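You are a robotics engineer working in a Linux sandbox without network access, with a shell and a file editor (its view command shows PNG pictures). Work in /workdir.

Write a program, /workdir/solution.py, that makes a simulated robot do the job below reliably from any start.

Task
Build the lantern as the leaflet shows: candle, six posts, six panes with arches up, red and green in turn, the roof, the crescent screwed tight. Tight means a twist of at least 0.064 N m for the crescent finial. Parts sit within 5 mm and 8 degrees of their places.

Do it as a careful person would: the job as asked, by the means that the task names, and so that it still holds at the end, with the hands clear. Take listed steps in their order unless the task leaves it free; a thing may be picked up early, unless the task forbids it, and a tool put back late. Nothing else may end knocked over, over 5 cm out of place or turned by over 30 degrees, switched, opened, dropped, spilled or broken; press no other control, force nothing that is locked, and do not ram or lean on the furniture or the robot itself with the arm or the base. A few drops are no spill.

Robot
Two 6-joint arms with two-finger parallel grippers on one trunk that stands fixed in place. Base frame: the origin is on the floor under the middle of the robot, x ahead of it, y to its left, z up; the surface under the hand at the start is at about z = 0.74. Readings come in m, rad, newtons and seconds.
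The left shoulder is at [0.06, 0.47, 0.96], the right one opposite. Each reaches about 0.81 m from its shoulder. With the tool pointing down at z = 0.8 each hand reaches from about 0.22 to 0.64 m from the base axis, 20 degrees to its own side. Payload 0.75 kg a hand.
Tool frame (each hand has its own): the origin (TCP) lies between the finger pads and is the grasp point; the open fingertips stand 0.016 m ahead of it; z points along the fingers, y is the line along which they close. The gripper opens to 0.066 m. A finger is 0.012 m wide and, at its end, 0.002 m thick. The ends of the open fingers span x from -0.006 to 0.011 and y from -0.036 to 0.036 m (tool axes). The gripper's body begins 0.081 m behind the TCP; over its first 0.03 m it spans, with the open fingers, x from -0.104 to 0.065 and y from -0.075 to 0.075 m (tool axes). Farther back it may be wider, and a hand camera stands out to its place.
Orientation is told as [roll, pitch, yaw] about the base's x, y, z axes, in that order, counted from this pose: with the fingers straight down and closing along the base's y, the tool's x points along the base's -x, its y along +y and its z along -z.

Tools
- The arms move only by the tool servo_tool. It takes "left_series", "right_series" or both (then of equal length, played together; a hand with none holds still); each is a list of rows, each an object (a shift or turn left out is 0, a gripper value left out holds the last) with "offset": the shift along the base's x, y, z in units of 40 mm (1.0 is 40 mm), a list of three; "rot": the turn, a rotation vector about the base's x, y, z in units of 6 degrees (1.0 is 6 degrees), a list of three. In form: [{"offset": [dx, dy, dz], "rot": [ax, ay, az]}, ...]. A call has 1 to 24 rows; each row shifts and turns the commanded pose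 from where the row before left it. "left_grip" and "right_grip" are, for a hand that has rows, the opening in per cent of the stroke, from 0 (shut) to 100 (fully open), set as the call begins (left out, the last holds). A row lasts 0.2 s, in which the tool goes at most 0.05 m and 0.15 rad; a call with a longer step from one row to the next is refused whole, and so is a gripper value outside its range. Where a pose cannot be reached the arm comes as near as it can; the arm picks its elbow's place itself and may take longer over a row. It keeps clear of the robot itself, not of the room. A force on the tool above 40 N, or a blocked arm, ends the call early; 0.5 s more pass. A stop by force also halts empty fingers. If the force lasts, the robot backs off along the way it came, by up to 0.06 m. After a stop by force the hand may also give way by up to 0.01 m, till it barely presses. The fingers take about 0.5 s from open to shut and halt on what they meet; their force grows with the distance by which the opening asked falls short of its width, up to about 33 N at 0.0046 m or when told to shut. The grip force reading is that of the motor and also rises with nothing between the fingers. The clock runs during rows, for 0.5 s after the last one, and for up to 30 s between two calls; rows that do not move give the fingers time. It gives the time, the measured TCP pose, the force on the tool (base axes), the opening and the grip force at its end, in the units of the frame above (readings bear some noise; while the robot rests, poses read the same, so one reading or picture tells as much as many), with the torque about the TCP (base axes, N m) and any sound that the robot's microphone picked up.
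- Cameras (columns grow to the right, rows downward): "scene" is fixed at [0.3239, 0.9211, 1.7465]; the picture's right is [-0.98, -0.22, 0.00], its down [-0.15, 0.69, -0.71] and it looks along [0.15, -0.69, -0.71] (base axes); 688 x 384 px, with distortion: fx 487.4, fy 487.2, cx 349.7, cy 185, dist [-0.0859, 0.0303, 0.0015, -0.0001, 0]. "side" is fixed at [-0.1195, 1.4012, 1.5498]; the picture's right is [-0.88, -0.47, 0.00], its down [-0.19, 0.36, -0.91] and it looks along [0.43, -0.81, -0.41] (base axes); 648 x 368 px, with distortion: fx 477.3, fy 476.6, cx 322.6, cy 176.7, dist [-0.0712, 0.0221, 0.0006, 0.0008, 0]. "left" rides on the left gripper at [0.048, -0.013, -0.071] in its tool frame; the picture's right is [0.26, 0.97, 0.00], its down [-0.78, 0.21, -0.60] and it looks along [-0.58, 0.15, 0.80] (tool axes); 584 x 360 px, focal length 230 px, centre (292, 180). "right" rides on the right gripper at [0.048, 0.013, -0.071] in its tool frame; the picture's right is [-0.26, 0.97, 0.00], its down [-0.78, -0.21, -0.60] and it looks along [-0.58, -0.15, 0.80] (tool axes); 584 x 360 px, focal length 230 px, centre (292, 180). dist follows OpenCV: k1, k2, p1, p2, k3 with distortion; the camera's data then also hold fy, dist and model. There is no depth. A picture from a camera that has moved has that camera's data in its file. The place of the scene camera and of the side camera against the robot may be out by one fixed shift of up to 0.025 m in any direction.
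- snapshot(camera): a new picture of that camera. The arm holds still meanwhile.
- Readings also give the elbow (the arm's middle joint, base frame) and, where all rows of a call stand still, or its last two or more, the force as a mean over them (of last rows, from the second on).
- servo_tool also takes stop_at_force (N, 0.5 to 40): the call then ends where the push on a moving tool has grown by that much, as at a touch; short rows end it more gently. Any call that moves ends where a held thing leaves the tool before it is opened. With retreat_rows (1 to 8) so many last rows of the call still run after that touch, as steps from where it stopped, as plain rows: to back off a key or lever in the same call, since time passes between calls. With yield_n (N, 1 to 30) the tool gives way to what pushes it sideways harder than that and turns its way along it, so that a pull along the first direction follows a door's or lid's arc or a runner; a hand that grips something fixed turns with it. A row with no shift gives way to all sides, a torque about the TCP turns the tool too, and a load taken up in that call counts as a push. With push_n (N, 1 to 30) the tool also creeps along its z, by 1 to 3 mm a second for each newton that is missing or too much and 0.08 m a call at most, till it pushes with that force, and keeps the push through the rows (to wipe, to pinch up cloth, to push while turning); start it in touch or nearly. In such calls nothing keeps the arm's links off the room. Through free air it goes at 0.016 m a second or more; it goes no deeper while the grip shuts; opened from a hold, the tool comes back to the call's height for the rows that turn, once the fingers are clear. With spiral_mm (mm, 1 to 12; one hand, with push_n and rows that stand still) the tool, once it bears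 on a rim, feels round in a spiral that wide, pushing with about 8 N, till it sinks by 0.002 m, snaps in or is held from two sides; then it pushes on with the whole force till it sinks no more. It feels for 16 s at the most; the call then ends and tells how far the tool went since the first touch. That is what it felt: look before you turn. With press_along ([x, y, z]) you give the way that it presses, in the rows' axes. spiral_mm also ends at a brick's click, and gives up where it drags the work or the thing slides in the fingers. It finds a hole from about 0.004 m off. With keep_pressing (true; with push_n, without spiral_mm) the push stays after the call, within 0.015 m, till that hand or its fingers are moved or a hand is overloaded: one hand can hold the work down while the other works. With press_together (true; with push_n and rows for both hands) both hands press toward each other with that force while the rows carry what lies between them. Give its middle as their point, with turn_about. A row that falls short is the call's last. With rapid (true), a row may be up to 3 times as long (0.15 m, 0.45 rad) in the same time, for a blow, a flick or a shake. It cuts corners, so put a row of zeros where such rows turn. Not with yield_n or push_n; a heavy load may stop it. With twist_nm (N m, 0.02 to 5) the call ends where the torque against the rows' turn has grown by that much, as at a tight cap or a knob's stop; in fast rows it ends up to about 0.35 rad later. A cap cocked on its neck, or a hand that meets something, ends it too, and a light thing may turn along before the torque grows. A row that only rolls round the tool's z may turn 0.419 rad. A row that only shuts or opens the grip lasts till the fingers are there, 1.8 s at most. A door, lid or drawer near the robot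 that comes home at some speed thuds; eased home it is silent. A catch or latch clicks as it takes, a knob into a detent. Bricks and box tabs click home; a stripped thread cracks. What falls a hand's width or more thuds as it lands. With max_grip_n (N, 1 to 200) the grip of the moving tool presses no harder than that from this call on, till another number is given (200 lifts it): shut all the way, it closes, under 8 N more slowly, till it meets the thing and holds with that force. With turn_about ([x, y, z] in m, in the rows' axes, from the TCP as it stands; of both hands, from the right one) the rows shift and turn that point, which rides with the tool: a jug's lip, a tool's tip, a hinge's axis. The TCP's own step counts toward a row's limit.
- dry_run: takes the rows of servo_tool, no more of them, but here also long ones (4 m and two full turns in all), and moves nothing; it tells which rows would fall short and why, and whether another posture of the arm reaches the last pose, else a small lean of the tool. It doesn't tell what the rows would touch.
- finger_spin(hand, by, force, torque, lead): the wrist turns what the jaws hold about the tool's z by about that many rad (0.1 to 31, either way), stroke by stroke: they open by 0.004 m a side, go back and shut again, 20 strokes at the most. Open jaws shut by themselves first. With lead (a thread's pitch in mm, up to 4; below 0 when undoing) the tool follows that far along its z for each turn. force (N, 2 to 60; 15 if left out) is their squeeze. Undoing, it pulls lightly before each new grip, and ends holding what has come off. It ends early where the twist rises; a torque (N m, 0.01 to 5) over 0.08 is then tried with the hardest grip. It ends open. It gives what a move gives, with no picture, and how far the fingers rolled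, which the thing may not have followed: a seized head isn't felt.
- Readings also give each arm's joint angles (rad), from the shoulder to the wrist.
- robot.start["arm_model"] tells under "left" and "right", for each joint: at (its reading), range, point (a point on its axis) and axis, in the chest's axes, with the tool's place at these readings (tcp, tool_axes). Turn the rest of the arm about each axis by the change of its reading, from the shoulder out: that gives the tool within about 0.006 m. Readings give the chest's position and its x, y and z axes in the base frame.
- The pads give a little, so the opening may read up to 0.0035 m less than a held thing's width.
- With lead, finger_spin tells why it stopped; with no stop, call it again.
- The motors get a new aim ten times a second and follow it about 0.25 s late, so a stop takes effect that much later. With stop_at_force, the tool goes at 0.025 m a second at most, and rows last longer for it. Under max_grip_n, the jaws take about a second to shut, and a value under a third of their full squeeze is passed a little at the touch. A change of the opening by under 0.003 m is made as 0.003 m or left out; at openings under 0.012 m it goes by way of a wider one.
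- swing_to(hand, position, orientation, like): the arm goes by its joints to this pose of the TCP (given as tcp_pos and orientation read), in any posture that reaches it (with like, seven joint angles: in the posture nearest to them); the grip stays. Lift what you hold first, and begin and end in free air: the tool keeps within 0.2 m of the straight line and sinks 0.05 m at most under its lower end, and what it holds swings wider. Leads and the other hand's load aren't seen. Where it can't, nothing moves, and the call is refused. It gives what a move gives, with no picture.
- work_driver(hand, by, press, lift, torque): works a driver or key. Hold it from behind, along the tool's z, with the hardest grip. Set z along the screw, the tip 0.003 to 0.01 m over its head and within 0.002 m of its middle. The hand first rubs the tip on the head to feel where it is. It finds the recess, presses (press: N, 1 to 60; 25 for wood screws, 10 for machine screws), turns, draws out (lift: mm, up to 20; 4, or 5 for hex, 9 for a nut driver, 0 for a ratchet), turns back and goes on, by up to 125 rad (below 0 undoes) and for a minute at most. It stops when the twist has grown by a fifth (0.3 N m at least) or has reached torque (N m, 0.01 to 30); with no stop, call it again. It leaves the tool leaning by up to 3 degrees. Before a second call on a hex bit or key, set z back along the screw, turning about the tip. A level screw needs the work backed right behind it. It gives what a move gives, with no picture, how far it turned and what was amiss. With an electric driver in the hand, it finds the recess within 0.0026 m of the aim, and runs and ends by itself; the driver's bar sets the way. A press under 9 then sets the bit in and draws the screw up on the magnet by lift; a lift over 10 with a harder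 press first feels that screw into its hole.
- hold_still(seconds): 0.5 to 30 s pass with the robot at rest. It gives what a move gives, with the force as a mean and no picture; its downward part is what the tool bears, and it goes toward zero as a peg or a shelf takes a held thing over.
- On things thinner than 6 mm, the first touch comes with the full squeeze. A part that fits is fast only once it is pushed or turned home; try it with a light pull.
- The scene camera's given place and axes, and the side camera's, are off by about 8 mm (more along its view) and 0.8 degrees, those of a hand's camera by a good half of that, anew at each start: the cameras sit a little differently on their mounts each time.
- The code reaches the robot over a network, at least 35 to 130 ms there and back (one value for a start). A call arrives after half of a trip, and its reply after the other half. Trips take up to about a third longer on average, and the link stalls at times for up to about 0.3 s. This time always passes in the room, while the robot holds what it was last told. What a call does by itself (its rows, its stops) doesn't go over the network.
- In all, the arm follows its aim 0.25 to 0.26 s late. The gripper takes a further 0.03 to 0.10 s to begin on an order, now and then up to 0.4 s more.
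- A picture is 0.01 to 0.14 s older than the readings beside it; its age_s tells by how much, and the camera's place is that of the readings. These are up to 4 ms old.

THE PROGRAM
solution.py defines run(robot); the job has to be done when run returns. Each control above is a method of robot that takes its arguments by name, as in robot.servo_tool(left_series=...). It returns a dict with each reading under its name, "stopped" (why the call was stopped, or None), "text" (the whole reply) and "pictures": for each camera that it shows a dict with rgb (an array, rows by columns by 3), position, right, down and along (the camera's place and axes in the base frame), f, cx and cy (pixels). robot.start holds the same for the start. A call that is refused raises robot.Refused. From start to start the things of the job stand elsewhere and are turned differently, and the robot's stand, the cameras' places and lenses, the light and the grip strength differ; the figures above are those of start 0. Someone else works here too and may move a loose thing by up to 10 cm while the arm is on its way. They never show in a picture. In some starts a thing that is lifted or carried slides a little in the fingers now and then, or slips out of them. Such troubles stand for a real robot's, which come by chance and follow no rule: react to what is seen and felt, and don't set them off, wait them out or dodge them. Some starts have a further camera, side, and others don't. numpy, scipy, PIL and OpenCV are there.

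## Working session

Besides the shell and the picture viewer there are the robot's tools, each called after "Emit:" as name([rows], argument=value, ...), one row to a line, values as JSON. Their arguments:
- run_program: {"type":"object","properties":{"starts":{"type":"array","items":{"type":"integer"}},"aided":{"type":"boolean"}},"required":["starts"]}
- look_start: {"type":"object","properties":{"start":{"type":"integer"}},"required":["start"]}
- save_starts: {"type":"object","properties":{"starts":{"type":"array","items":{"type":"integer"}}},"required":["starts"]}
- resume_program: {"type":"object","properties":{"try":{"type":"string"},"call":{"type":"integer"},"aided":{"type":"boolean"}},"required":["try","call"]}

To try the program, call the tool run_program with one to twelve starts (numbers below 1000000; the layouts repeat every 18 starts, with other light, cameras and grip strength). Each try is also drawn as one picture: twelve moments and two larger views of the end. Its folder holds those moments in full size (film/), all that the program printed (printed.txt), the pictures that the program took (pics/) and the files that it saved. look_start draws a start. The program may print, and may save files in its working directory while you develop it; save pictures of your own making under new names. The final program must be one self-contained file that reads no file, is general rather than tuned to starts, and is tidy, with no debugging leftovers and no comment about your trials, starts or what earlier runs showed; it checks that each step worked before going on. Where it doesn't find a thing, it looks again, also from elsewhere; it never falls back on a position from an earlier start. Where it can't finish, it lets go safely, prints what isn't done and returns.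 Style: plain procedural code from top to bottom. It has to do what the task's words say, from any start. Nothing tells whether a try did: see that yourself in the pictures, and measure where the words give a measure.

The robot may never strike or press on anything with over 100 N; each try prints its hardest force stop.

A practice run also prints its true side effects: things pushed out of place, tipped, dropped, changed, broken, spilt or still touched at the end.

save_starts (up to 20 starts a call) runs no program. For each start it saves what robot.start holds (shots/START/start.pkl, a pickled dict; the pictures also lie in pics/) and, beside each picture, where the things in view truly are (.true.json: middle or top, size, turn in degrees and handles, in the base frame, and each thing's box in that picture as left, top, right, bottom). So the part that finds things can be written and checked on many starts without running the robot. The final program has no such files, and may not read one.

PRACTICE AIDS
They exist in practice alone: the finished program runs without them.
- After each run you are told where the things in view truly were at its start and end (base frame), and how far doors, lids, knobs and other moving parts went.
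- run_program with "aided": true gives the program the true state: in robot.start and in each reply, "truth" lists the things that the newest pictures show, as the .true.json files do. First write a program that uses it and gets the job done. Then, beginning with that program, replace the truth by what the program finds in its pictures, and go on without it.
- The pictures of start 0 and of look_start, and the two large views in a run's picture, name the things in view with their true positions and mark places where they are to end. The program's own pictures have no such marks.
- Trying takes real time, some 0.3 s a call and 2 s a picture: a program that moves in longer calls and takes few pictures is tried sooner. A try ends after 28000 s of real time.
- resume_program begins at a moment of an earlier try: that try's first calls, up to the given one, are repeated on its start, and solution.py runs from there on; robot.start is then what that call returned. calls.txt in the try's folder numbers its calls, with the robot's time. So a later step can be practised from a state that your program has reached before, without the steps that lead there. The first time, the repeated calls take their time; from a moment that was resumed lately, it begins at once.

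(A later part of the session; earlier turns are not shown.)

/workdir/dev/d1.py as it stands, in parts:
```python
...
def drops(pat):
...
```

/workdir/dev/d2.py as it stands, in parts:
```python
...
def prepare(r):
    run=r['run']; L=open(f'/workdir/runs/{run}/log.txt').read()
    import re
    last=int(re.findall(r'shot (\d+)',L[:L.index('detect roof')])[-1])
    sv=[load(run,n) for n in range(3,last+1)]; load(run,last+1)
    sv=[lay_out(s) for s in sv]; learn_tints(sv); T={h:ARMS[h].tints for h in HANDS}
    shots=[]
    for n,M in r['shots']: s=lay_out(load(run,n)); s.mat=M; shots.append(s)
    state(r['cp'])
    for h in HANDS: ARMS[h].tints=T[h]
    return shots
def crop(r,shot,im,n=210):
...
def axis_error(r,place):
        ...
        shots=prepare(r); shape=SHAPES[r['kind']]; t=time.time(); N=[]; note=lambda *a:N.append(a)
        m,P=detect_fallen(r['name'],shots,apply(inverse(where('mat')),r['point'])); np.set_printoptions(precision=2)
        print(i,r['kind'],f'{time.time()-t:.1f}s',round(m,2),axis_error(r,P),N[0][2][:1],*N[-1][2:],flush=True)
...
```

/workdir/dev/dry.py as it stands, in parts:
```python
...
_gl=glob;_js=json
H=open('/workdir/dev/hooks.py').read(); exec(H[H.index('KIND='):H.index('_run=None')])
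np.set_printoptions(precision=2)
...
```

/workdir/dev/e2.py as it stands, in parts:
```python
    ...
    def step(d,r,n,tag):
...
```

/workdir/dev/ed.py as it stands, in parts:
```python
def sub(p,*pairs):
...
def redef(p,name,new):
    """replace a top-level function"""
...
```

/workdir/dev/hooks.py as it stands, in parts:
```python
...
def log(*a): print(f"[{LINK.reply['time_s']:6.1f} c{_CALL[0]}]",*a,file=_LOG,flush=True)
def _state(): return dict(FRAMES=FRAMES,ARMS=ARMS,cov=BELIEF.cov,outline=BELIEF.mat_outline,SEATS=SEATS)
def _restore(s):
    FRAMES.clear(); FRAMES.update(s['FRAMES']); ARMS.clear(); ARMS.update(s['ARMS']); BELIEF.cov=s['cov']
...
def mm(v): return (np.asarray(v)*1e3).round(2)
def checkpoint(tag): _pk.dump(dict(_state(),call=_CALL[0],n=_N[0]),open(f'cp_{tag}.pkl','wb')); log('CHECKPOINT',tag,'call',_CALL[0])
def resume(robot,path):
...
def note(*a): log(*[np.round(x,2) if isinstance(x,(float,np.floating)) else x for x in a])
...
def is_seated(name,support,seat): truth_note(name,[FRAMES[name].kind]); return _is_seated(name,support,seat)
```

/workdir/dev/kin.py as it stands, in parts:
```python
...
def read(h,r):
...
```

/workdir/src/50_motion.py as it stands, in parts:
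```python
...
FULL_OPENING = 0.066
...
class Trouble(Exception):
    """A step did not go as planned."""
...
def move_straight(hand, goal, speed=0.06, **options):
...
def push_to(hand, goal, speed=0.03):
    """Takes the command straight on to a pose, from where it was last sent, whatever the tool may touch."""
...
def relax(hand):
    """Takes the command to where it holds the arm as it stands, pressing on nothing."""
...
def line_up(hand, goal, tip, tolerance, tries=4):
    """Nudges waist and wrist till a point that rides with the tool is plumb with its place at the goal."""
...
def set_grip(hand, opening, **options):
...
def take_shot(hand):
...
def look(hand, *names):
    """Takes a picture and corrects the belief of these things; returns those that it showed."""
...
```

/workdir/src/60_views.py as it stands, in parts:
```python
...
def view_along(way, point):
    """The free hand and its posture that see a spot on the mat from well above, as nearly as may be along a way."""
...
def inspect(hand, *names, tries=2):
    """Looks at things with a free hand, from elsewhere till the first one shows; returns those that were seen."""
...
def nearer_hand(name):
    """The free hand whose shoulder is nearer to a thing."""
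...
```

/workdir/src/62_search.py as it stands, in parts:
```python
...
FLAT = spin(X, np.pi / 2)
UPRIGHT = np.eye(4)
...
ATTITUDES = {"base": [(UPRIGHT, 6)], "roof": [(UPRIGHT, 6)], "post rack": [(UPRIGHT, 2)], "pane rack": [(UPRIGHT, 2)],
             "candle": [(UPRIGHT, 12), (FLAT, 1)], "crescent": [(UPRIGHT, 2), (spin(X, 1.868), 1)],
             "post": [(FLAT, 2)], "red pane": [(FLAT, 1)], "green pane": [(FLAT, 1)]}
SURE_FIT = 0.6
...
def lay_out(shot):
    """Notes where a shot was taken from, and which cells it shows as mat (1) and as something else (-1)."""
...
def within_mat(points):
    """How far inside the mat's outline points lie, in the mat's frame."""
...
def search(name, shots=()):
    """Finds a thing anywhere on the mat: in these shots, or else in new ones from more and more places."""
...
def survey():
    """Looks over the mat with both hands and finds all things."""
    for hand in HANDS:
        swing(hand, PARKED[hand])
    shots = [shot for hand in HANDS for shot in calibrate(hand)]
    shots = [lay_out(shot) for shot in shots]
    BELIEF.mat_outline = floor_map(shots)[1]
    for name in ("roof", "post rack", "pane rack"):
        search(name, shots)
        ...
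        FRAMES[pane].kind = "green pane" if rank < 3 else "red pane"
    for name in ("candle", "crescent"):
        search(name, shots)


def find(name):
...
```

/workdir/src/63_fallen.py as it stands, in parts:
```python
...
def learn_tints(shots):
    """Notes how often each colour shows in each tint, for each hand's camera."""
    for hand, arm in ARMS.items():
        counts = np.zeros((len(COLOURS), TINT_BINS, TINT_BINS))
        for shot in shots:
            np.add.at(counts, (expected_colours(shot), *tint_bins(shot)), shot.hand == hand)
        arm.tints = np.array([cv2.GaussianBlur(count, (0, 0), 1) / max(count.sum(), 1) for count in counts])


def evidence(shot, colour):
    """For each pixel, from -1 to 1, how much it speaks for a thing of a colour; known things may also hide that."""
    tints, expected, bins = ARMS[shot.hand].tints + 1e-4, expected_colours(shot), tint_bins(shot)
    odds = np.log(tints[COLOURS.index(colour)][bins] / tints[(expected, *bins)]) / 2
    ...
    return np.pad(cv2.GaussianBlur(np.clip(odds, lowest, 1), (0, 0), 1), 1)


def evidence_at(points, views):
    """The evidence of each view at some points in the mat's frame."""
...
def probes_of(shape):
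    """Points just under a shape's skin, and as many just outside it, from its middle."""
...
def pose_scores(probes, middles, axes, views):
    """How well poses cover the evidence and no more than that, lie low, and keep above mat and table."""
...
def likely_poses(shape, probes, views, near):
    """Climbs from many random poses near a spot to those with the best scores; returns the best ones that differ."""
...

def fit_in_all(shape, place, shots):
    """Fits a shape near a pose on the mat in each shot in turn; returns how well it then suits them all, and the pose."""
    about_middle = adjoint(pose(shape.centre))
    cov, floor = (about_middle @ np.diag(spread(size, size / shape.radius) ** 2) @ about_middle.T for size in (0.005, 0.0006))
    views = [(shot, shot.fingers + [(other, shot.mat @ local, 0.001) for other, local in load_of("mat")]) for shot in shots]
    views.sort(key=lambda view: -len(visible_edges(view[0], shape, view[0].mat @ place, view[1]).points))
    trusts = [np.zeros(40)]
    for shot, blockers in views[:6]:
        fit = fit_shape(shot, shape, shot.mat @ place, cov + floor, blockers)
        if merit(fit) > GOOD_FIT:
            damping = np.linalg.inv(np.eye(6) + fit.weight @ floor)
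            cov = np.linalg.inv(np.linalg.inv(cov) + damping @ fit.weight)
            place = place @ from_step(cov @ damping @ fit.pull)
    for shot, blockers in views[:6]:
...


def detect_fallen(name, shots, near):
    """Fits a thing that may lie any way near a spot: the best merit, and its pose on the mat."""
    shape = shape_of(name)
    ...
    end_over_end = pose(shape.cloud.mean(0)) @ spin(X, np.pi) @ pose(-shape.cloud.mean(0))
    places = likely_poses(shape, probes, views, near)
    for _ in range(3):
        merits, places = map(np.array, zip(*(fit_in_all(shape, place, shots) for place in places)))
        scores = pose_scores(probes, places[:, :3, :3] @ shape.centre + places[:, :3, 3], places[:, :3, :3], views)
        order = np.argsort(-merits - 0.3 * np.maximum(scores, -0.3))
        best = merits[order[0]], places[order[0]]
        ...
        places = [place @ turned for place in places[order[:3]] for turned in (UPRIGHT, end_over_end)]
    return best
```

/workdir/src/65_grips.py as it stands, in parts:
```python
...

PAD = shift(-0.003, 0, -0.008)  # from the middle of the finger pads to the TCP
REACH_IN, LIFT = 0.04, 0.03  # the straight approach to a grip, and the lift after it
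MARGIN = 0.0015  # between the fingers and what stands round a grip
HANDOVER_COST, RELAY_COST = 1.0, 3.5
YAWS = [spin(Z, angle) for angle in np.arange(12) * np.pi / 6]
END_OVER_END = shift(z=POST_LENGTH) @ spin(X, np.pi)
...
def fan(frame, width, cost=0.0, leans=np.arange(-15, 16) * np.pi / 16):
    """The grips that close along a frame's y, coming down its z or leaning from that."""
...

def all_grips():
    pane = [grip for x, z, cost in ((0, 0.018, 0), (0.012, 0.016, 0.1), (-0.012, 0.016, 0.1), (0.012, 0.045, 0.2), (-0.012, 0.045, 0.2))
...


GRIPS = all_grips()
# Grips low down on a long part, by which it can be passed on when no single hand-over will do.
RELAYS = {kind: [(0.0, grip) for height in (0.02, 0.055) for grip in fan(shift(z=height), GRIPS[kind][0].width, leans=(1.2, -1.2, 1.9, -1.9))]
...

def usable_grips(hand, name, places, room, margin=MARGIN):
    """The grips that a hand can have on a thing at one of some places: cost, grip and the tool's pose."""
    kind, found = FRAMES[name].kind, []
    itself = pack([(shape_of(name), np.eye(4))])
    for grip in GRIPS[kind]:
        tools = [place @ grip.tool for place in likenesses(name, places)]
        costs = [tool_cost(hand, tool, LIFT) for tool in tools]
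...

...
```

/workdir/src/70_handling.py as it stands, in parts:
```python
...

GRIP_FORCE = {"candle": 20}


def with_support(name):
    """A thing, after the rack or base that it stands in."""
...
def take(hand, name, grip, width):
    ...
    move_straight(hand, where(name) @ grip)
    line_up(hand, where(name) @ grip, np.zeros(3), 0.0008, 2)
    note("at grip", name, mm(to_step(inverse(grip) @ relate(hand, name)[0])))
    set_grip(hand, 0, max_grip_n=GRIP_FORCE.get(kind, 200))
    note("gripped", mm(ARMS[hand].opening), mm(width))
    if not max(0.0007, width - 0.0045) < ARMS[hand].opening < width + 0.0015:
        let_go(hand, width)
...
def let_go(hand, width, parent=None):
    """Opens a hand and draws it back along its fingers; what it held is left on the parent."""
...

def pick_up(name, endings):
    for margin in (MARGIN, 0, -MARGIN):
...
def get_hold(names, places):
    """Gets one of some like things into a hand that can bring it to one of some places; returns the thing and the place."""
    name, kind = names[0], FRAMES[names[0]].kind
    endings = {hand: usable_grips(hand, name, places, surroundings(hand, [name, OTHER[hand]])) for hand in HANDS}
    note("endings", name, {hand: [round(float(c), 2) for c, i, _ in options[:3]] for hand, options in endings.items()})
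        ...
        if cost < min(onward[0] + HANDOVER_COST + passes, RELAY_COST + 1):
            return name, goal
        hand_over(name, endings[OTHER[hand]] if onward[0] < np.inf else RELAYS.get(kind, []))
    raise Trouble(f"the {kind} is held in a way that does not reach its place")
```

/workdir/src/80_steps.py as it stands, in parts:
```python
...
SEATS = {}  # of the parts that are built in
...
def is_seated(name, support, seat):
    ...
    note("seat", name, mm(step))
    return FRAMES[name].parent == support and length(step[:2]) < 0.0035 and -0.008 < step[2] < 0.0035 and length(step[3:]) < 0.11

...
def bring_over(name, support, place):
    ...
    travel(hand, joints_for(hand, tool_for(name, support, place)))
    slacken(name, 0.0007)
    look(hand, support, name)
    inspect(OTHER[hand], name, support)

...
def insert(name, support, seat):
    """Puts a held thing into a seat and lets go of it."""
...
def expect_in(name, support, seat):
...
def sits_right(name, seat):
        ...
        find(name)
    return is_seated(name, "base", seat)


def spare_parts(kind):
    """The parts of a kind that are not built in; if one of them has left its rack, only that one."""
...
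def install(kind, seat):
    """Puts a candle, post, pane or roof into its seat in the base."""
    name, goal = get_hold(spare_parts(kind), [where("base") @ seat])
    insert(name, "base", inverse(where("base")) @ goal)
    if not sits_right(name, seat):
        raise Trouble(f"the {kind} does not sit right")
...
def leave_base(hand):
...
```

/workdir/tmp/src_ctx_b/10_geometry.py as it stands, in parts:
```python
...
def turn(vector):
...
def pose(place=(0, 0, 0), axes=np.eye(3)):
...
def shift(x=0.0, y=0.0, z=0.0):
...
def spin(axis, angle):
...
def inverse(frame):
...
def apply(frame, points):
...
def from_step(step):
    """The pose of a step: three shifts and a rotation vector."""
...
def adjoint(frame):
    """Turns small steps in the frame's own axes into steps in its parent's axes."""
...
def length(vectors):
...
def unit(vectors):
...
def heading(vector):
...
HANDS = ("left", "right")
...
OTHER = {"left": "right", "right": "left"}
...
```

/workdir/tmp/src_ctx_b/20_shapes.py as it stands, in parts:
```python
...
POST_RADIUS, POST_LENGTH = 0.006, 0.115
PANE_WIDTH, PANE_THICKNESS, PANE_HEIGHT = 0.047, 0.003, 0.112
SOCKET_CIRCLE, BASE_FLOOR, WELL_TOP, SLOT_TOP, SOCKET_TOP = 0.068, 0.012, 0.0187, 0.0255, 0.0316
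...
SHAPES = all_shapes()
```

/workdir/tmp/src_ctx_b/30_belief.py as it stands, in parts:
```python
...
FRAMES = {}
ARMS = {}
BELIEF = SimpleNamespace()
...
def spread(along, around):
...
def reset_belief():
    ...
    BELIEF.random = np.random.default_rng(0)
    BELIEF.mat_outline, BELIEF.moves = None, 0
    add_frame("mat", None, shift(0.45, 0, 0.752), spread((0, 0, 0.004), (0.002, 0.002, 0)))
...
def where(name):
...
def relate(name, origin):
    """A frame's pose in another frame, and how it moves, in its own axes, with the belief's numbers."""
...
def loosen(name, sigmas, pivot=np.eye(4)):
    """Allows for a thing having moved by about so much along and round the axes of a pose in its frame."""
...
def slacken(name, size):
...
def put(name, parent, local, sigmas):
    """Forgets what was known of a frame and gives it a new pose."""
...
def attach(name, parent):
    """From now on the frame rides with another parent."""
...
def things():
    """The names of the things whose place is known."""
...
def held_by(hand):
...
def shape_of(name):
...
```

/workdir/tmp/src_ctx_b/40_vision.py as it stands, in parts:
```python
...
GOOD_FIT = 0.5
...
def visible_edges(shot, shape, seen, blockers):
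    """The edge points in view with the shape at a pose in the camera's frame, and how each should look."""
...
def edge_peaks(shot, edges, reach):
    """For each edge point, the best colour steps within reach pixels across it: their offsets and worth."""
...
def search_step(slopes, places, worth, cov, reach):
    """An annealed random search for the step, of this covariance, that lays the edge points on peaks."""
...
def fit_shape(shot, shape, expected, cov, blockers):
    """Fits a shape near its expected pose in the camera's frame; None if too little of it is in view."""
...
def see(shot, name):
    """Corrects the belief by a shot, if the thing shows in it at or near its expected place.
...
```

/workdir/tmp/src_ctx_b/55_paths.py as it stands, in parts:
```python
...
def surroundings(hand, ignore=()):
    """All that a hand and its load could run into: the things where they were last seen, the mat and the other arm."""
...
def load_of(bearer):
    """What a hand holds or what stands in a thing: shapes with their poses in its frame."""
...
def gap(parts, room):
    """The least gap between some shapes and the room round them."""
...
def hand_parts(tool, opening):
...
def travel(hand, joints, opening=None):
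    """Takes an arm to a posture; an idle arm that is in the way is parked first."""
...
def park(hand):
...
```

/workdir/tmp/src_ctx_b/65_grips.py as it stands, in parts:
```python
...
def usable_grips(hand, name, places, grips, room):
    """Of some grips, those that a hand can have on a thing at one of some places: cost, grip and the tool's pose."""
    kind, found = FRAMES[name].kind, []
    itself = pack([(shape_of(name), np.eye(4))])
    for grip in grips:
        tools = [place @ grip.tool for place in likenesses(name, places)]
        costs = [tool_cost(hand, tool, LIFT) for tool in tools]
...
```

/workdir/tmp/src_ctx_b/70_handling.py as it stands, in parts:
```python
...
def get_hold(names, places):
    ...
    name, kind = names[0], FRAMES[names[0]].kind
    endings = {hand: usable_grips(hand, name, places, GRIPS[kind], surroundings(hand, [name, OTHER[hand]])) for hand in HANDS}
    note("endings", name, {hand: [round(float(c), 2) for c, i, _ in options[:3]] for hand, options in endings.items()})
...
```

View /tmp/s.png

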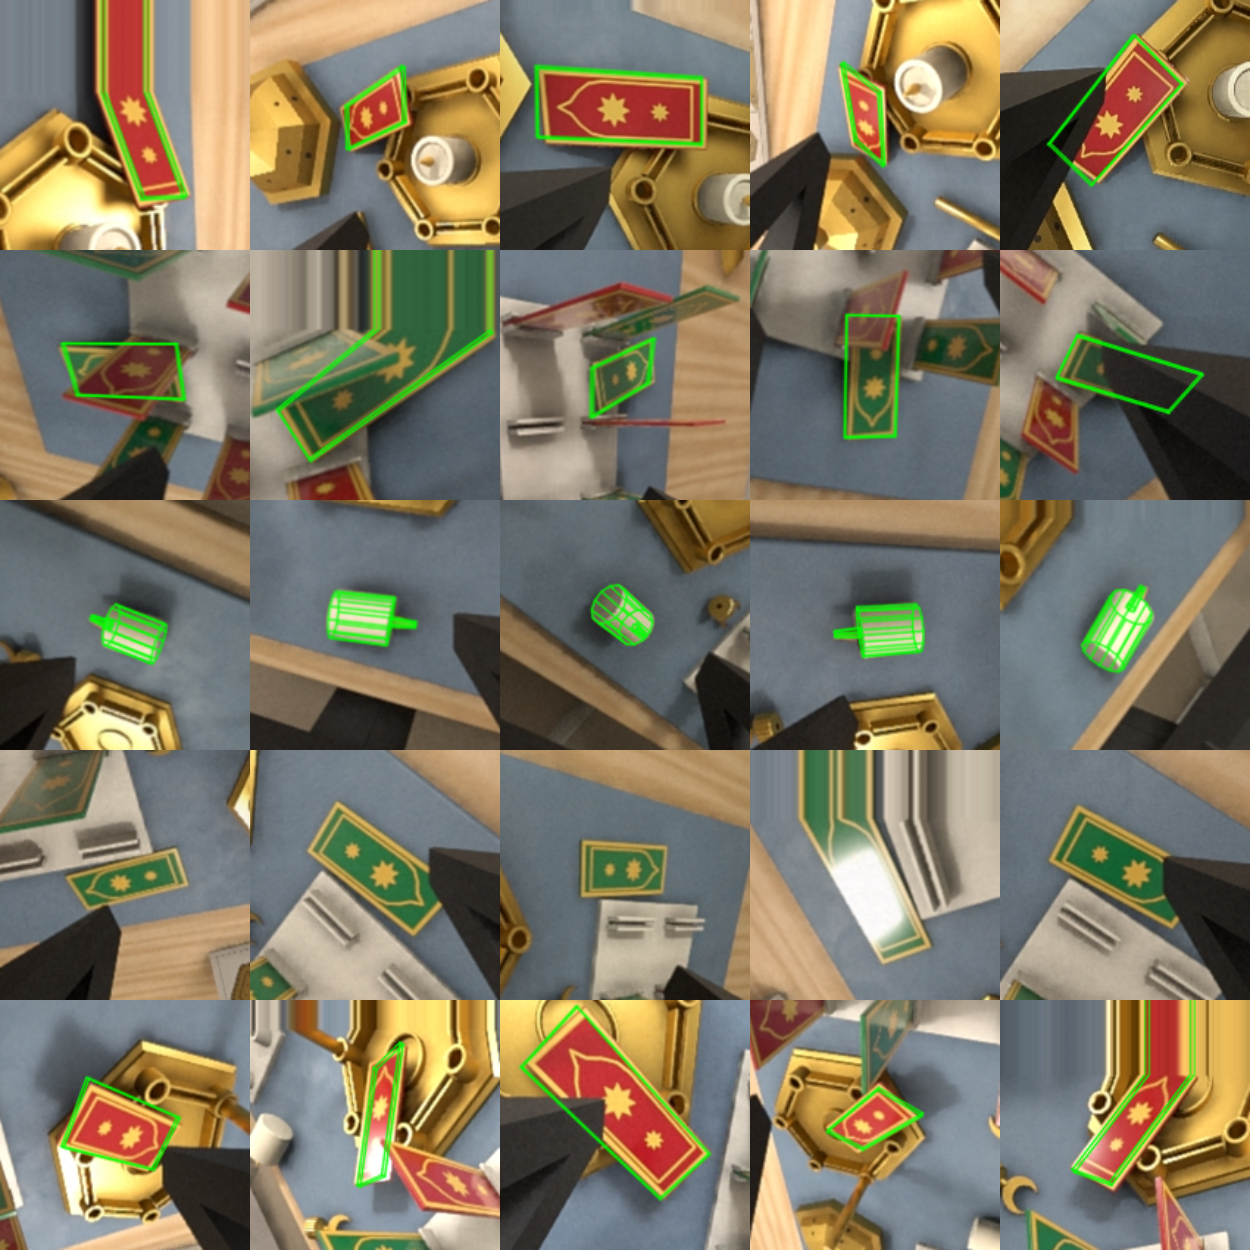

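```bash
cd /workdir; cat > dev/d3.py <<'E'
exec(open('/workdir/dev/d2.py').read().split("if __name__")[0])
np.set_printoptions(precision=2)
for i,r in enumerate(drops(sys.argv[1])):
    if i not in map(int,sys.argv[2:]): continue
    shots=prepare(r); shape=SHAPES[r['kind']]; views=[(s,evidence(s,shape.colour)) for s in shots]; probes=probes_of(shape)
    P=likely_poses(shape,probes,views,apply(inverse(where('mat')),r['point']))
    sc=lambda p:round(float(pose_scores(probes,apply(p,shape.centre)[None],p[None,:3,:3],views)[0]),2)
    for p in P:
        m,q=fit_in_all(shape,p,shots); print(sc(p),axis_error(r,p),mm(apply(p,shape.centre)),p[:3,2],'->',round(m,2),sc(q),axis_error(r,q),mm(apply(q,shape.centre)))
    m,q=fit_in_all(shape,P[0],shots)
    for s in shots:
        for p in (q,q@pose(shape.centre)@spin(X,np.pi)@pose(-shape.centre)):
            f=fit_shape(s,shape,s.mat@p,np.diag(spread(.004,.03)**2),s.fingers); print('  ',s.hand,f and (round(f.quality,2),len(f.trust),mm(apply(inverse(s.mat)@f.seen,shape.centre))),end='')
        print()
E
python3 dev/d3.py 040 20 30
```

```text
Traceback (most recent call last):
  File "/workdir/dev/d3.py", line 1, in <module>
    exec(open('/workdir/dev/d2.py').read().split("if __name__")[0])
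    ~~~~^^^^^^^^^^^^^^^^^^^^^^^^^^^^^^^^^^^^^^^^^^^^^^^^^^^^^^^^^^^
  File "<string>", line 2
    exec(open('/workdir/dev/d1.py').read().split("
                                                 ^
SyntaxError: unterminated string literal (detected at line 2)
```

```bash
cd /workdir; sed -i "1s/.*/exec(open('\/workdir\/dev\/d2.py').read().split('\\\\nif __name__')[0])/" dev/d3.py; head -1 dev/d3.py; python3 dev/d3.py 040 20 30
```

```text
exec(open('/workdir/dev/d2.py').read().split('\nif __name__')[0])
0.37 (7, 2) [  92.4 -201.4    4. ] [-0.08  1.   -0.04] -> 0.39 0.12 (16, 4) [  90.  -194.    10.3]
0.36 (7, 1) [  93.  -201.7    3.6] [ 0.11 -0.99  0.02] -> 0.48 0.31 (6, 1) [  91.6 -202.1    3.8]
0.32 (25, 0) [  78.  -203.3   21.2] [ 0.07 -1.   -0.  ] -> 0.3 -0.25 (13, 3) [  89.3 -204.    12.2]
0.32 (345, 20) [-21.3 119.7  24.7] [-0.67 -0.66  0.34] -> 0.52 -0.09 (340, 19) [-17.6 115.6  20.5]
0.3 (282, 35) [-116.5  -18.2   42.3] [-0.65  0.5  -0.58] -> 0.18 0.3 (282, 35) [-116.5  -18.2   42.3]
0.3 (282, 36) [-119.4  -21.6   38.7] [ 0.67 -0.46  0.58] -> 0.18 0.3 (282, 36) [-119.4  -21.6   38.7]
0.3 (8, 1) [  85.2 -204.3    5.7] [ 0.14  0.99 -0.02] -> 0.42 0.2 (9, 2) [  91.1 -208.4    7.6]
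0.3 (25, 3) [ 104.4 -199.3   18.4] [ 0.05 -1.    0.05] -> 0.35 -0.26 (12, 7) [  97.4 -200.5    7.1]
0.29 (270, 35) [-108.8  -30.5   48.5] [ 0.68 -0.46  0.57] -> 0.18 0.29 (270, 35) [-108.8  -30.5   48.5]
0.28 (22, 0) [  80.3 -203.6   19.2] [-0.07  1.    0.  ] -> 0.28 -0.25 (31, 1) [  69.7 -211.1   22.3]
   right (np.float64(0.53), 181, array([  87.1, -194.4,   10.8]))   right (np.float64(0.76), 176, array([  93.6, -203.1,    2.9]))
   right (np.float64(0.39), 166, array([  91.2, -198.7,    3.7]))   right (np.float64(0.43), 165, array([  91.6, -198.8,    6.1]))
   left (np.float64(0.56), 191, array([  90.1, -190.4,   14. ]))   left (np.float64(0.62), 191, array([  89.9, -191.4,   13.9]))
   right (np.float64(0.44), 144, array([  90.3, -205.8,    6.3]))   right (np.float64(0.38), 145, array([  88.5, -198.9,    9.9]))
   right (np.float64(0.48), 150, array([  90.5, -208. ,    8.6]))   right (np.float64(0.5), 147, array([  90.2, -207.3,    7.1]))
0.32 (7, 3) [ 38.5 -24.2  37.6] [ 0.67  0.71 -0.22] -> 0.49 0.19 (7, 2) [ 44.3 -24.2  31.5]
0.31 (8, 1) [ 41.  -23.2  37.2] [-0.67 -0.71  0.19] -> 0.41 0.07 (15, 8) [ 48.  -18.4  38.6]
0.29 (17, 6) [ 37.5 -34.3  44.7] [ 0.54  0.79 -0.28] -> 0.45 -0.05 (20, 1) [ 44.2 -22.6  49.1]
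0.29 (15, 13) [ 33.2 -33.4  41.4] [-0.37 -0.85  0.39] -> 0.32 -0.11 (19, 12) [ 28.7 -29.9  46.7]
0.24 (10, 13) [ 41.4 -14.7  31.8] [-0.44 -0.81  0.39] -> 0.44 0.07 (16, 1) [ 51.4 -16.5  31.6]
0.23 (18, 10) [ 52.7 -14.7  29. ] [ 0.52  0.78 -0.34] -> 0.49 0.13 (13, 2) [ 47.6 -18.2  25.1]
0.22 (4, 1) [ 36.4 -26.7  27.6] [-0.43 -0.88  0.2 ] -> 0.28 -0.13 (12, 2) [ 25.2 -20.5  32.3]
0.22 (14, 17) [ 46.6 -22.6  41. ] [ 0.26  0.85 -0.45] -> 0.38 0.17 (9, 17) [ 40.7 -26.6  37.9]
0.21 (30, 15) [ 39.8 -44.3  52.5] [-0.26 -0.87  0.42] -> 0.34 -0.09 (32, 16) [ 33.8 -41.8  56.9]
0.2 (20, 5) [ 30.3 -37.9  43.7] [-0.56 -0.79  0.25] -> 0.35 0.13 (22, 7) [ 33.4 -40.5  44.7]
   right (np.float64(0.57), 169, array([ 46.3, -23.2,  30.5]))   right (np.float64(0.5), 174, array([ 51.2, -20.1,  25.1]))
   right (np.float64(0.6), 96, array([ 45.2, -27. ,  34.5]))   right (np.float64(0.56), 101, array([ 45.3, -27.3,  34.7]))
   left (np.float64(0.59), 158, array([ 44.6, -25.7,  26.8]))   left (np.float64(0.5), 155, array([ 42.8, -25. ,  24.6]))
   right (np.float64(0.66), 191, array([ 45.3, -21.9,  29.8]))   right (np.float64(0.53), 191, array([ 46.7, -24.2,  39.4]))
   right (np.float64(0.49), 153, array([ 47.7, -20.2,  28.6]))   right (np.float64(0.45), 156, array([ 49.6, -22. ,  32.5]))
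```

```bash
cd /workdir; python3 - <<'E'
import sys; sys.path.insert(0,'/workdir/dev')
from ed import *
redef('63','fit_in_all','''
def fit_in_all(shape, place, shots):
    """Fits a shape near a pose on the mat to all shots at once; returns how well it then suits each, and the pose."""
    root = adjoint(pose(shape.centre)) * spread(1, 1 / shape.radius)
    views = [(shot, shot.fingers + [(other, shot.mat @ local, 0.001) for other, local in load_of("mat")]) for shot in shots]
    for size, reach in ((0.004, 12), (0.002, 6)):
        found = [(edges.slopes, *edge_peaks(shot, edges, reach)) for shot, blockers in views
                 if len((edges := visible_edges(shot, shape, shot.mat @ place, blockers)).slopes) >= 12]
        if found:
            place = place @ from_step(search_step(*map(np.vstack, zip(*found)), root @ root.T * size ** 2, reach))
    fits = [fit_shape(shot, shape, shot.mat @ place, root @ root.T * 0.0006 ** 2, blockers) for shot, blockers in views]
    return np.concatenate([np.zeros(40)] + [fit.trust for fit in fits if fit]).mean(), place
''')
E
python3 dev/d2.py 040
```

```text
0 green pane 5.8s 0.73 (9, 1) [0.73] [0.73 0.73 0.73 0.62] [0.49 0.49 0.46 0.47]
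1 post 4.9s 0.75 (9, 0) [0.75] [0.75 0.75 0.75 0.74] [0.82 0.82 0.8  0.82]
2 red pane 5.9s 0.72 (9, 0) [0.72] [0.72 0.72 0.72 0.52] [0.35 0.31 0.31 0.21]
3 roof 8.6s 0.74 (9, 0) [0.74] [0.74 0.75 0.75 0.28] [0.36 0.35 0.34 0.2 ]
4 candle 4.6s 0.68 (5, 1) [0.68] [0.68 0.68 0.68 0.64] [0.72 0.62 0.62 0.64]
5 green pane 5.4s 0.64 (3, 1) [0.64] [0.64 0.58 0.57 0.54] [0.29 0.28 0.19 0.04]
6 post 5.1s 0.59 (4, 1) [0.59] [0.59 0.59 0.58 0.59] [0.19 0.2  0.19 0.11]
7 red pane 4.6s 0.7 (4, 0) [0.7] [0.7  0.7  0.7  0.52] [0.55 0.55 0.56 0.54]
8 candle 4.4s 0.72 (3, 0) [0.72] [0.72 0.71 0.72 0.7 ] [0.63 0.63 0.56 0.61]
9 green pane 5.3s 0.8 (5, 0) [0.8] [0.8  0.8  0.8  0.66] [0.16 0.16 0.15 0.11]
10 post 5.2s 0.78 (4, 0) [0.78] [0.78 0.78 0.77 0.78] [0.74 0.72 0.74 0.72]
11 red pane 5.2s 0.72 (5, 1) [0.72] [0.72 0.72 0.72 0.64] [0.33 0.32 0.33 0.34]
12 post 5.0s 0.77 (5, 0) [0.77] [0.77 0.77 0.77 0.77] [0.65 0.64 0.64 0.6 ]
13 candle 5.2s 0.69 (10, 0) [0.69] [0.69 0.69 0.69 0.68] [0.65 0.64 0.63 0.11]
14 post 5.2s 0.72 (3, 0) [0.72] [0.72 0.73 0.72 0.72] [0.52 0.51 0.52 0.43]
15 green pane 5.8s 0.78 (4, 0) [0.78] [0.78 0.78 0.71 0.62] [ 0.01 -0.   -0.01 -0.02]
16 post 5.1s 0.79 (4, 0) [0.79] [0.79 0.79 0.79 0.79] [0.68 0.66 0.64 0.61]
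17 red pane 6.4s 0.73 (5, 0) [0.74] [0.73 0.74 0.73 0.54] [0.32 0.31 0.31 0.26]
18 roof 9.2s 0.44 (19, 10) [0.45] [0.44 0.46 0.45 0.28] [0.4  0.2  0.14 0.22]
19 candle 4.2s 0.67 (5, 1) [0.67] [0.67 0.67 0.67 0.64] [0.71 0.64 0.65 0.63]
20 green pane 5.2s 0.62 (6, 1) [0.62] [0.62 0.55 0.46 0.4 ] [0.27 0.3  0.2  0.26]
21 post 4.8s 0.72 (4, 0) [0.72] [0.72 0.71 0.71 0.71] [0.82 0.82 0.81 0.81]
22 red pane 5.6s 0.73 (4, 1) [0.73] [0.73 0.73 0.73 0.56] [0.28 0.29 0.28 0.21]
23 green pane 5.5s 0.7 (6, 0) [0.71] [0.7  0.71 0.71 0.55] [0.47 0.45 0.42 0.3 ]
24 post 4.7s 0.74 (8, 0) [0.73] [0.74 0.74 0.74 0.74] [0.54 0.54 0.52 0.43]
25 red pane 5.7s 0.76 (8, 0) [0.75] [0.76 0.75 0.75 0.6 ] [0.58 0.59 0.59 0.57]
26 roof 8.7s 0.77 (12, 0) [0.77] [0.77 0.77 0.77 0.84] [ 0.42  0.41  0.4  -1.3 ]
27 candle 4.6s 0.7 (6, 0) [0.7] [0.7  0.7  0.7  0.69] [0.67 0.67 0.65 0.57]
28 green pane 6.0s 0.76 (7, 1) [0.77] [0.76 0.77 0.76 0.62] [0.4  0.39 0.39 0.39]
29 post 4.6s 0.65 (7, 0) [0.65] [0.65 0.65 0.65 0.65] [0.25 0.25 0.16 0.15]
30 red pane 5.9s 0.66 (8, 1) [0.58] [0.66 0.66 0.66 0.5 ] [0.19 0.18 0.18 0.21]
```

```bash
cd /workdir; python3 - <<'E'
import sys; sys.path.insert(0,'/workdir/dev')
from ed import *
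redef('63','likely_poses','''
def likely_poses(shape, probes, views, near, freedom):
    """Climbs from many random poses near a spot, turned from upright round the free axes; returns the best that differ."""
    random = BELIEF.random
    spots = random.uniform((*near[:2] - 0.22, 0), (*near[:2] + 0.22, 0.08), (150000, 3))
    spots = spots[within_mat(spots) > -0.03]
    middles = spots[np.argsort(-evidence_at(spots, views).mean(0) + 0.15 * random.normal(size=len(spots)))[:800]]
    axes = Rotation.from_rotvec(random.normal(0, 3, middles.shape) * freedom).as_matrix()
    scores = np.full(len(middles), -np.inf)
    for index, size in enumerate(np.geomspace(0.03, 0.003, 240)):
        shifts, turns = random.normal(size=(2, *middles.shape)) * size * random.uniform(0, 1, (len(middles), 1))
        new_middles, new_axes = middles + shifts / 2, Rotation.from_rotvec(turns * freedom / shape.radius).as_matrix() @ axes
        new_scores = pose_scores(probes, new_middles, new_axes, views)
        better = new_scores > scores
        middles[better], axes[better], scores[better] = new_middles[better], new_axes[better], new_scores[better]
        if index in (50, 100):
            kept = np.argsort(-scores)[:len(scores) // 2]
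            middles, axes, scores = middles[kept], axes[kept], scores[kept]
    ends, chosen = np.c_[middles, shape.radius * axes[:, :, 2]], []
    for index in np.argsort(-scores):
        if len(chosen) < 3 * sum(freedom) and (length(ends[chosen] - ends[index]) > 0.015).all():
            chosen.append(index)
    return [pose(middles[index], axes[index]) @ pose(-shape.centre) for index in chosen]
''')
sub('63',"    places = likely_poses(shape, probes, views, near)\n","    places = [place for freedom in (Z, X + Y + Z) for place in likely_poses(shape, probes, views, near, freedom)]\n",
"for size, reach in ((0.004, 12), (0.002, 6)):","for size, reach in ((0.08 * shape.radius, 16), (0.003, 10), (0.0015, 5)):")
E
python3 dev/d2.py 040 | cut -c1-70
```

```text
0 green pane 8.8s 0.73 (9, 0) [0.73] [0.73 0.73 0.73 0.63] [0.49 0.48 
1 post 7.7s 0.75 (9, 1) [0.75] [0.75 0.75 0.75 0.74] [0.82 0.79 0.81 0
2 red pane 9.2s 0.72 (9, 0) [0.72] [0.72 0.72 0.72 0.53] [0.35 0.35 0.
3 roof 16.1s 0.74 (9, 0) [0.74] [0.74 0.74 0.74 0.29] [0.37 0.34 0.34 
4 candle 8.3s 0.68 (5, 1) [0.68] [0.68 0.68 0.68 0.64] [0.71 0.63 0.61
5 green pane 9.3s 0.71 (137, 80) [0.71] [0.71 0.57 0.57 0.53] [0.06 0.
6 post 9.6s 0.59 (4, 1) [0.59] [0.59 0.59 0.59 0.59] [0.19 0.19 0.11 0
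7 red pane 9.9s 0.7 (4, 0) [0.7] [0.7  0.7  0.7  0.52] [0.56 0.55 0.55
8 candle 9.2s 0.72 (3, 0) [0.72] [0.72 0.72 0.72 0.7 ] [0.64 0.61 0.55
9 green pane 10.3s 0.8 (5, 0) [0.8] [0.8  0.8  0.8  0.66] [0.18 0.16 0
10 post 9.9s 0.78 (4, 0) [0.77] [0.78 0.77 0.78 0.77] [0.74 0.74 0.71 
11 red pane 9.8s 0.72 (5, 0) [0.72] [0.72 0.72 0.72 0.64] [0.34 0.32 0
12 post 9.5s 0.77 (5, 0) [0.77] [0.77 0.77 0.77 0.77] [0.64 0.64 0.65 
13 candle 8.4s 0.69 (10, 0) [0.69] [0.69 0.69 0.69 0.68] [0.65 0.65 0.
14 post 9.3s 0.73 (3, 1) [0.72] [0.73 0.72 0.72 0.72] [0.53 0.52 0.52 
15 green pane 10.6s 0.78 (4, 0) [0.78] [0.78 0.78 0.71 0.62] [ 0.02  0
16 post 9.3s 0.79 (4, 1) [0.79] [0.79 0.79 0.79 0.79] [0.67 0.63 0.63 
17 red pane 11.7s 0.74 (5, 0) [0.74] [0.74 0.74 0.73 0.54] [0.32 0.32 
18 roof 17.7s 0.75 (4, 0) [0.75] [0.75 0.75 0.75 0.77] [ 0.42  0.42  0
19 candle 8.7s 0.67 (5, 0) [0.67] [0.67 0.67 0.67 0.64] [0.72 0.66 0.6
20 green pane 10.6s 0.63 (6, 0) [0.61] [0.63 0.63 0.56 0.4 ] [ 0.29  0
21 post 9.6s 0.72 (3, 0) [0.72] [0.72 0.72 0.71 0.71] [0.81 0.8  0.82 
22 red pane 11.4s 0.73 (4, 0) [0.73] [0.73 0.73 0.73 0.56] [0.28 0.28 
23 green pane 11.0s 0.71 (6, 1) [0.71] [0.71 0.71 0.7  0.55] [0.46 0.4
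24 post 9.3s 0.74 (9, 0) [0.73] [0.74 0.74 0.73 0.74] [0.53 0.52 0.53 
25 red pane 10.6s 0.75 (7, 0) [0.75] [0.75 0.75 0.75 0.6 ] [0.59 0.58 
26 roof 16.9s 0.77 (12, 0) [0.77] [0.77 0.77 0.77 0.84] [ 0.42  0.41  
27 candle 8.3s 0.7 (6, 0) [0.7] [0.7  0.7  0.7  0.68] [0.67 0.65 0.56 
28 green pane 11.4s 0.77 (7, 1) [0.77] [0.77 0.76 0.76 0.62] [0.39 0.4
29 post 9.7s 0.65 (7, 0) [0.65] [0.65 0.65 0.65 0.65] [0.25 0.23 0.22 
30 red pane 10.0s 0.66 (8, 0) [0.66] [0.66 0.66 0.66 0.47] [0.18 0.18 
```

```bash
cd /workdir; python3 - <<'E'
import sys; sys.path.insert(0,'/workdir/dev')
from ed import *
# ---- search
sub('63',"def likely_poses(shape, probes, views, near, freedom):","def likely_poses(shape, probes, views, freedom):",
"many random poses near a spot, turned","many random poses, turned",
"""    spots = random.uniform((*near[:2] - 0.22, 0), (*near[:2] + 0.22, 0.08), (150000, 3))
""","""    spots = random.uniform((*BELIEF.mat_outline.min(0) - 0.03, 0), (*BELIEF.mat_outline.max(0) + 0.03, 0.08), (300000, 3))
""",
"def detect_fallen(name, shots, near):","def detect_fallen(name, shots):","any way near a spot:","any way:",
"views, near, freedom)]","views, freedom)]","0.3 * np.maximum(scores, -0.3)","0.4 * np.maximum(scores, -0.3)",
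'''    return best
''','''    return best


def shot_along(way, point):
    """A picture of a spot on the mat, set right by the large things in it."""
    hand, joints = view_along(way, point)
    if not held_by(OTHER[hand]):
        park(OTHER[hand])
    travel(hand, joints, FULL_OPENING)
    shot = take_shot(hand)
    for name in things():
        if FRAMES[name].parent == "mat" and shape_of(name).radius > 0.08:
            see(shot, name)
    return lay_out(shot)


def search_part(name):
    """Finds a part however it lies: in pictures from all round where it was last, and then farther afield."""
    kind, last, shots = FRAMES[name].kind, apply(relate(name, "mat")[0], shape_of(name).centre), []
    attach(name, None)
    for index in range(20):
        way = turn(Z * 2.4 * index) @ X
        spot = np.clip((last + 0.1 * (index // 5) * way)[:2], BELIEF.mat_outline.min(0) + 0.04, BELIEF.mat_outline.max(0) - 0.04)
        with suppress(NoPath):
            shots.append(shot_along(unit(0.6 * way - Z), apply(where("mat"), np.r_[spot, 0.01])))
        if index % 5 == 4 and shots:
            worth, place = detect_fallen(name, shots)
            if worth > (GOOD_FIT + SURE_FIT) / 2:
                side_up = spin(Z, heading(place[2]) if kind in ("post", "candle") else 0)
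                put(name, "mat", place @ side_up, np.zeros(6))
                loosen(name, spread(0.0015, 0.0015 / shape_of(name).radius), pose(shape_of(name).centre))
                note("found", name, mm(apply(where(name), shape_of(name).centre)), where(name)[:3, 2])
                return
    raise Trouble(f"the {kind} is nowhere to be seen")


def find(name):
    """Takes a close look at a thing that should stand still; if it is not there, searches for it."""
    for size in (0.001, 0.006, None, None):
        loose = name
        while FRAMES[loose].parent not in ("mat", None):
            loose = FRAMES[loose].parent
        if size is not None and FRAMES[loose].parent is not None:
            slacken(name, size)
        elif loose in SUPPORTS:
            search(loose)
        else:
            search_part(loose)
        seen = inspect(nearer_hand(name), name, *with_support(name)[:-1])
        if name in seen:
            return
        if loose in seen and size != 0.001:
            attach(name, None)
    raise Trouble(f"the {FRAMES[name].kind} cannot be seen well")
''')
redef('62','find','')
sub('62','''"candle": [(UPRIGHT, 12), (FLAT, 1)], "crescent": [(UPRIGHT, 2), (spin(X, 1.868), 1)],
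             "post": [(FLAT, 2)], "red pane": [(FLAT, 1)], "green pane": [(FLAT, 1)]}''','''"candle": [(UPRIGHT, 12), (FLAT, 1)], "crescent": [(UPRIGHT, 2), (spin(X, 1.868), 1)]}
SUPPORTS = ("base", "post rack", "pane rack")''',
'''    for name in ("candle", "crescent"):
        search(name, shots)
''','''    for name in ("candle", "crescent"):
        search(name, shots)
    learn_tints(shots)
''')
# ---- grips
sub('65',"PAD = shift(-0.003, 0, -0.008)  # from the middle of the finger pads to the TCP\n",
"PAD = shift(-0.003, 0, -0.008)  # from the middle of the finger pads to the TCP\nTIP = shift(-0.0036, 0, -0.016)  # from the middle of the fingertips to the TCP\n",
'''def all_grips():''','''def skim(frame, width, depth, cost):
    """Such grips with the fingertips alone, whose lowest corner gets so far below the frame."""
    return [SimpleNamespace(tool=frame @ shift(z=0.005 * abs(np.sin(lean)) - depth) @ spin(Y, np.pi + lean) @ TIP,
                            width=width, cost=cost + lean ** 2) for lean in np.arange(-3, 4) * 0.25]


def all_grips():''',
'''GRIPS = all_grips()
''','''def fallen_grips():
    """More grips, for parts that lie or lean: a post by its side, a pane by its edges or its foot."""
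    post = [grip for z, cost in ((0.5, 0), (0.25, 0.5), (0.75, 0.5)) for depth in (0.004, 0.008)
            for grip in skim(shift(z=z * POST_LENGTH) @ spin(Y, np.pi / 2), 2 * POST_RADIUS, depth, cost + 1 - 60 * depth)]
    pane = [grip for z, cost in ((0.5, 0), (0.3, 0.7), (0.7, 0.7)) for depth in (0.0012, 0.006) for yaw in YAWS[3::6]
            for grip in skim(shift(z=z * PANE_HEIGHT) @ FLAT @ yaw, PANE_WIDTH, depth, cost + 1.5 - 100 * depth)]
    pane += [grip for x, z in ((0, 0.018), (0.012, 0.04), (-0.012, 0.04)) for grip in fan(shift(x, 0, z), PANE_THICKNESS, 0.5)]
    return {"post": post, "red pane": pane, "green pane": pane}


GRIPS, FALLEN_GRIPS = all_grips(), fallen_grips()
''',
"def usable_grips(hand, name, places, room, margin=MARGIN):","def usable_grips(hand, name, places, grips, room, margin=MARGIN):",
'''"""The grips that a hand can have''','''"""Of some grips, those that a hand can have''',
"    for grip in GRIPS[kind]:\n        tools","    for grip in grips:\n        tools",
"""    for hand in HANDS:
        for cost, grip, tool in usable_grips(hand, name, [here], surroundings""","""    grips = GRIPS[kind] + FALLEN_GRIPS.get(kind, []) * (FRAMES[name].parent == "mat")
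    for hand in HANDS:
        for cost, grip, tool in usable_grips(hand, name, [here], grips, surroundings""")
sub('70',"places, surroundings(hand","places, GRIPS[kind], surroundings(hand",
'GRIP_FORCE = {"candle": 20}\n\n','',
"""    line_up(hand, where(name) @ grip, np.zeros(3), 0.0008, 2)
""","""    line_up(hand, where(name) @ grip, np.zeros(3), 0.0008, 2)
    lower = shift(z=-0.003) @ where(name) @ grip
    if giver == "mat" and gap(hand_parts(lower, width)[:1], surroundings(hand, [name])) < 0:  # down to what it lies on
        push_to(hand, lower)
""",
"max_grip_n=GRIP_FORCE.get(kind, 200))","max_grip_n=20 if width > 0.03 else 200)",
'''def pick_up(name, endings):''','''def find_held(name):
    """Looks how a thing sits in the fingers, in which it may have slid or swung."""
    hand = FRAMES[name].parent
    for size in (0.0007, 0.003, 0.008):
        slacken(name, size)
        if look(hand, name) or inspect(OTHER[hand], name):
            return


def pick_up(name, endings):''',
"""    slacken(name, 0.0007)
    look(hand, name)
""","""    find_held(name)
""",
"""            return name, goal
""","""            if kind == "post" and goal[2, 2] < 0:  # its other end is now its foot
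                put(name, hand, FRAMES[name].local @ END_OVER_END, spread(0.0005, 0.005))
                goal = goal @ END_OVER_END
            return name, goal
""")
sub('80',"    return FRAMES[name].parent == support and length(step[:2])","    return length(step[:2])",
"""    return is_seated(name, "base", seat)
""","""    return FRAMES[name].parent == "base" and is_seated(name, "base", seat)
""",
"""    name, goal = get_hold(spare_parts(kind), [where("base") @ seat])
    insert(name, "base", inverse(where("base")) @ goal)
""","""    name = spare_parts(kind)[0]
    if FRAMES[name].parent in ("mat", "base") and is_seated(name, "base", seat):  # it has fallen into place
        expect_in(name, "base", seat)
    else:
        name, goal = get_hold(spare_parts(kind), [where("base") @ seat])
        insert(name, "base", inverse(where("base")) @ goal)
""")
redef('90','recover','''
def lose(hand, name):
    """Draws a hand away from what has slipped out of it, which may still stand right below."""
    below = relate(name, "mat")[0]
    below[2, 3] = min(below[2, 3], SOCKET_TOP)
    put(name, "mat", below, np.zeros(6))
    attach(name, None)
    move_straight(hand, where(hand) @ shift(z=-REACH_IN), 0.05)


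def recover():
    """After trouble: finds out what the hands still hold, lets go of what they should not, and finds what has moved."""
    for hand, arm in ARMS.items():
        name = held_by(hand)
        arm.palm = "palm"
        with suppress(Trouble):
            relax(hand)
            if name == "base":
                leave_base(hand)
            elif name:
                set_grip(hand, 0)
                if arm.opening < 0.0007:
                    note("LOST", name)
                    lose(hand, name)
                else:
                    slacken(name, 0.002)
                    find_held(name)
            elif arm.opening < 0.04:
                let_go(hand, arm.opening)
    if hasattr(BELIEF, "tints"):
        for name in [name for name, frame in FRAMES.items() if frame.kind and frame.parent is None] + ["base"]:
            with suppress(Trouble):
                find(name)
''')
sub('90','    if hasattr(BELIEF, "tints"):\n','    if BELIEF.tints:\n')
sub('63',"    for hand, arm in ARMS.items():\n        counts","    for hand in HANDS:\n        counts","arm.tints = np.array","BELIEF.tints[hand] = np.array","ARMS[shot.hand].tints","BELIEF.tints[shot.hand]")
sub('30',"BELIEF.mat_outline, BELIEF.moves = None, 0","BELIEF.mat_outline, BELIEF.moves, BELIEF.tints = None, 0, {}")
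sub('/workdir/dev/d2.py',"T={h:ARMS[h].tints for h in HANDS}","T=dict(BELIEF.tints)","    for h in HANDS: ARMS[h].tints=T[h]\n","    BELIEF.tints=T\n",",shots,apply(inverse(where('mat')),r['point']))",",shots)")
sub('/workdir/dev/hooks.py',"outline=BELIEF.mat_outline,SEATS=SEATS)\n","outline=BELIEF.mat_outline,SEATS=SEATS)\n","_pk.dump(dict(_state(),call=","_pk.dump(dict(_state(),tints=BELIEF.tints,call=")
E
grep -n "def \|^[A-Z_, ]* =" src/63* src/70* | cut -c1-120; python3 dev/d2.py 040 1 6 18 20 30 | cut -c1-70; grep -A1 "gripped" runs/039*/log.txt | grep "shot" | grep -c "X\|none";  grep -A1 "gripped" runs/039*/log.txt | grep "shot" | grep  "X\|none" | cut -c1-100 | head
```

```text
src/63_fallen.py:5:COLOURS = ["table", "mat", *CONTRAST]
src/63_fallen.py:6:TINT_STEP, TINT_BINS = 0.0125, 100
src/63_fallen.py:7:MAT_THICKNESS = 0.012
src/63_fallen.py:10:def tint_bins(shot):
src/63_fallen.py:15:def expected_colours(shot):
src/63_fallen.py:29:def learn_tints(shots):
src/63_fallen.py:38:def evidence(shot, colour):
src/63_fallen.py:46:def evidence_at(points, views):
src/63_fallen.py:52:def probes_of(shape):
src/63_fallen.py:59:def pose_scores(probes, middles, axes, views):
src/63_fallen.py:68:def likely_poses(shape, probes, views, freedom):
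src/63_fallen.py:92:def fit_in_all(shape, place, shots):
src/63_fallen.py:105:def detect_fallen(name, shots):
src/63_fallen.py:121:def shot_along(way, point):
src/63_fallen.py:134:def search_part(name):
src/63_fallen.py:154:def find(name):
src/70_handling.py:4:def with_support(name):
src/70_handling.py:10:def pinch(hand, name, grip):
src/70_handling.py:17:def take(hand, name, grip, width):
src/70_handling.py:43:def let_go(hand, width, parent=None):
src/70_handling.py:52:def find_held(name):
src/70_handling.py:61:def pick_up(name, endings):
src/70_handling.py:75:def hand_over(name, options):
src/70_handling.py:97:def best_ending(name, places):
src/70_handling.py:107:def get_hold(names, places):
1 post 9.2s 0.75 (9, 1) [0.75] [0.75 0.75 0.74 0.75] [0.81 0.81 0.82 0
6 post 9.6s 0.59 (4, 1) [0.59] [0.59 0.59 0.59 0.59] [0.2  0.2  0.18 0
18 roof 17.6s 0.75 (4, 0) [0.75] [0.75 0.75 0.75 0.76] [ 0.42  0.42  0
20 green pane 9.5s 0.62 (6, 2) [0.62] [0.62 0.55 0.55 0.56] [0.27 0.11
30 red pane 10.7s 0.66 (8, 0) [0.66] [0.66 0.66 0.66 0.47] [0.17 0.18 
4
runs/039_start198/log.txt-[ 717.9 c560]   shot 158 right pane 3 none
runs/039_start199/log.txt-[ 701.0 c598]   shot 166 right pane 1 none
runs/039_start199/log.txt-[ 837.2 c711]   shot 196 right pane 5 none
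runs/039_start203/log.txt-[ 790.2 c595]   shot 177 right pane 0 none
```

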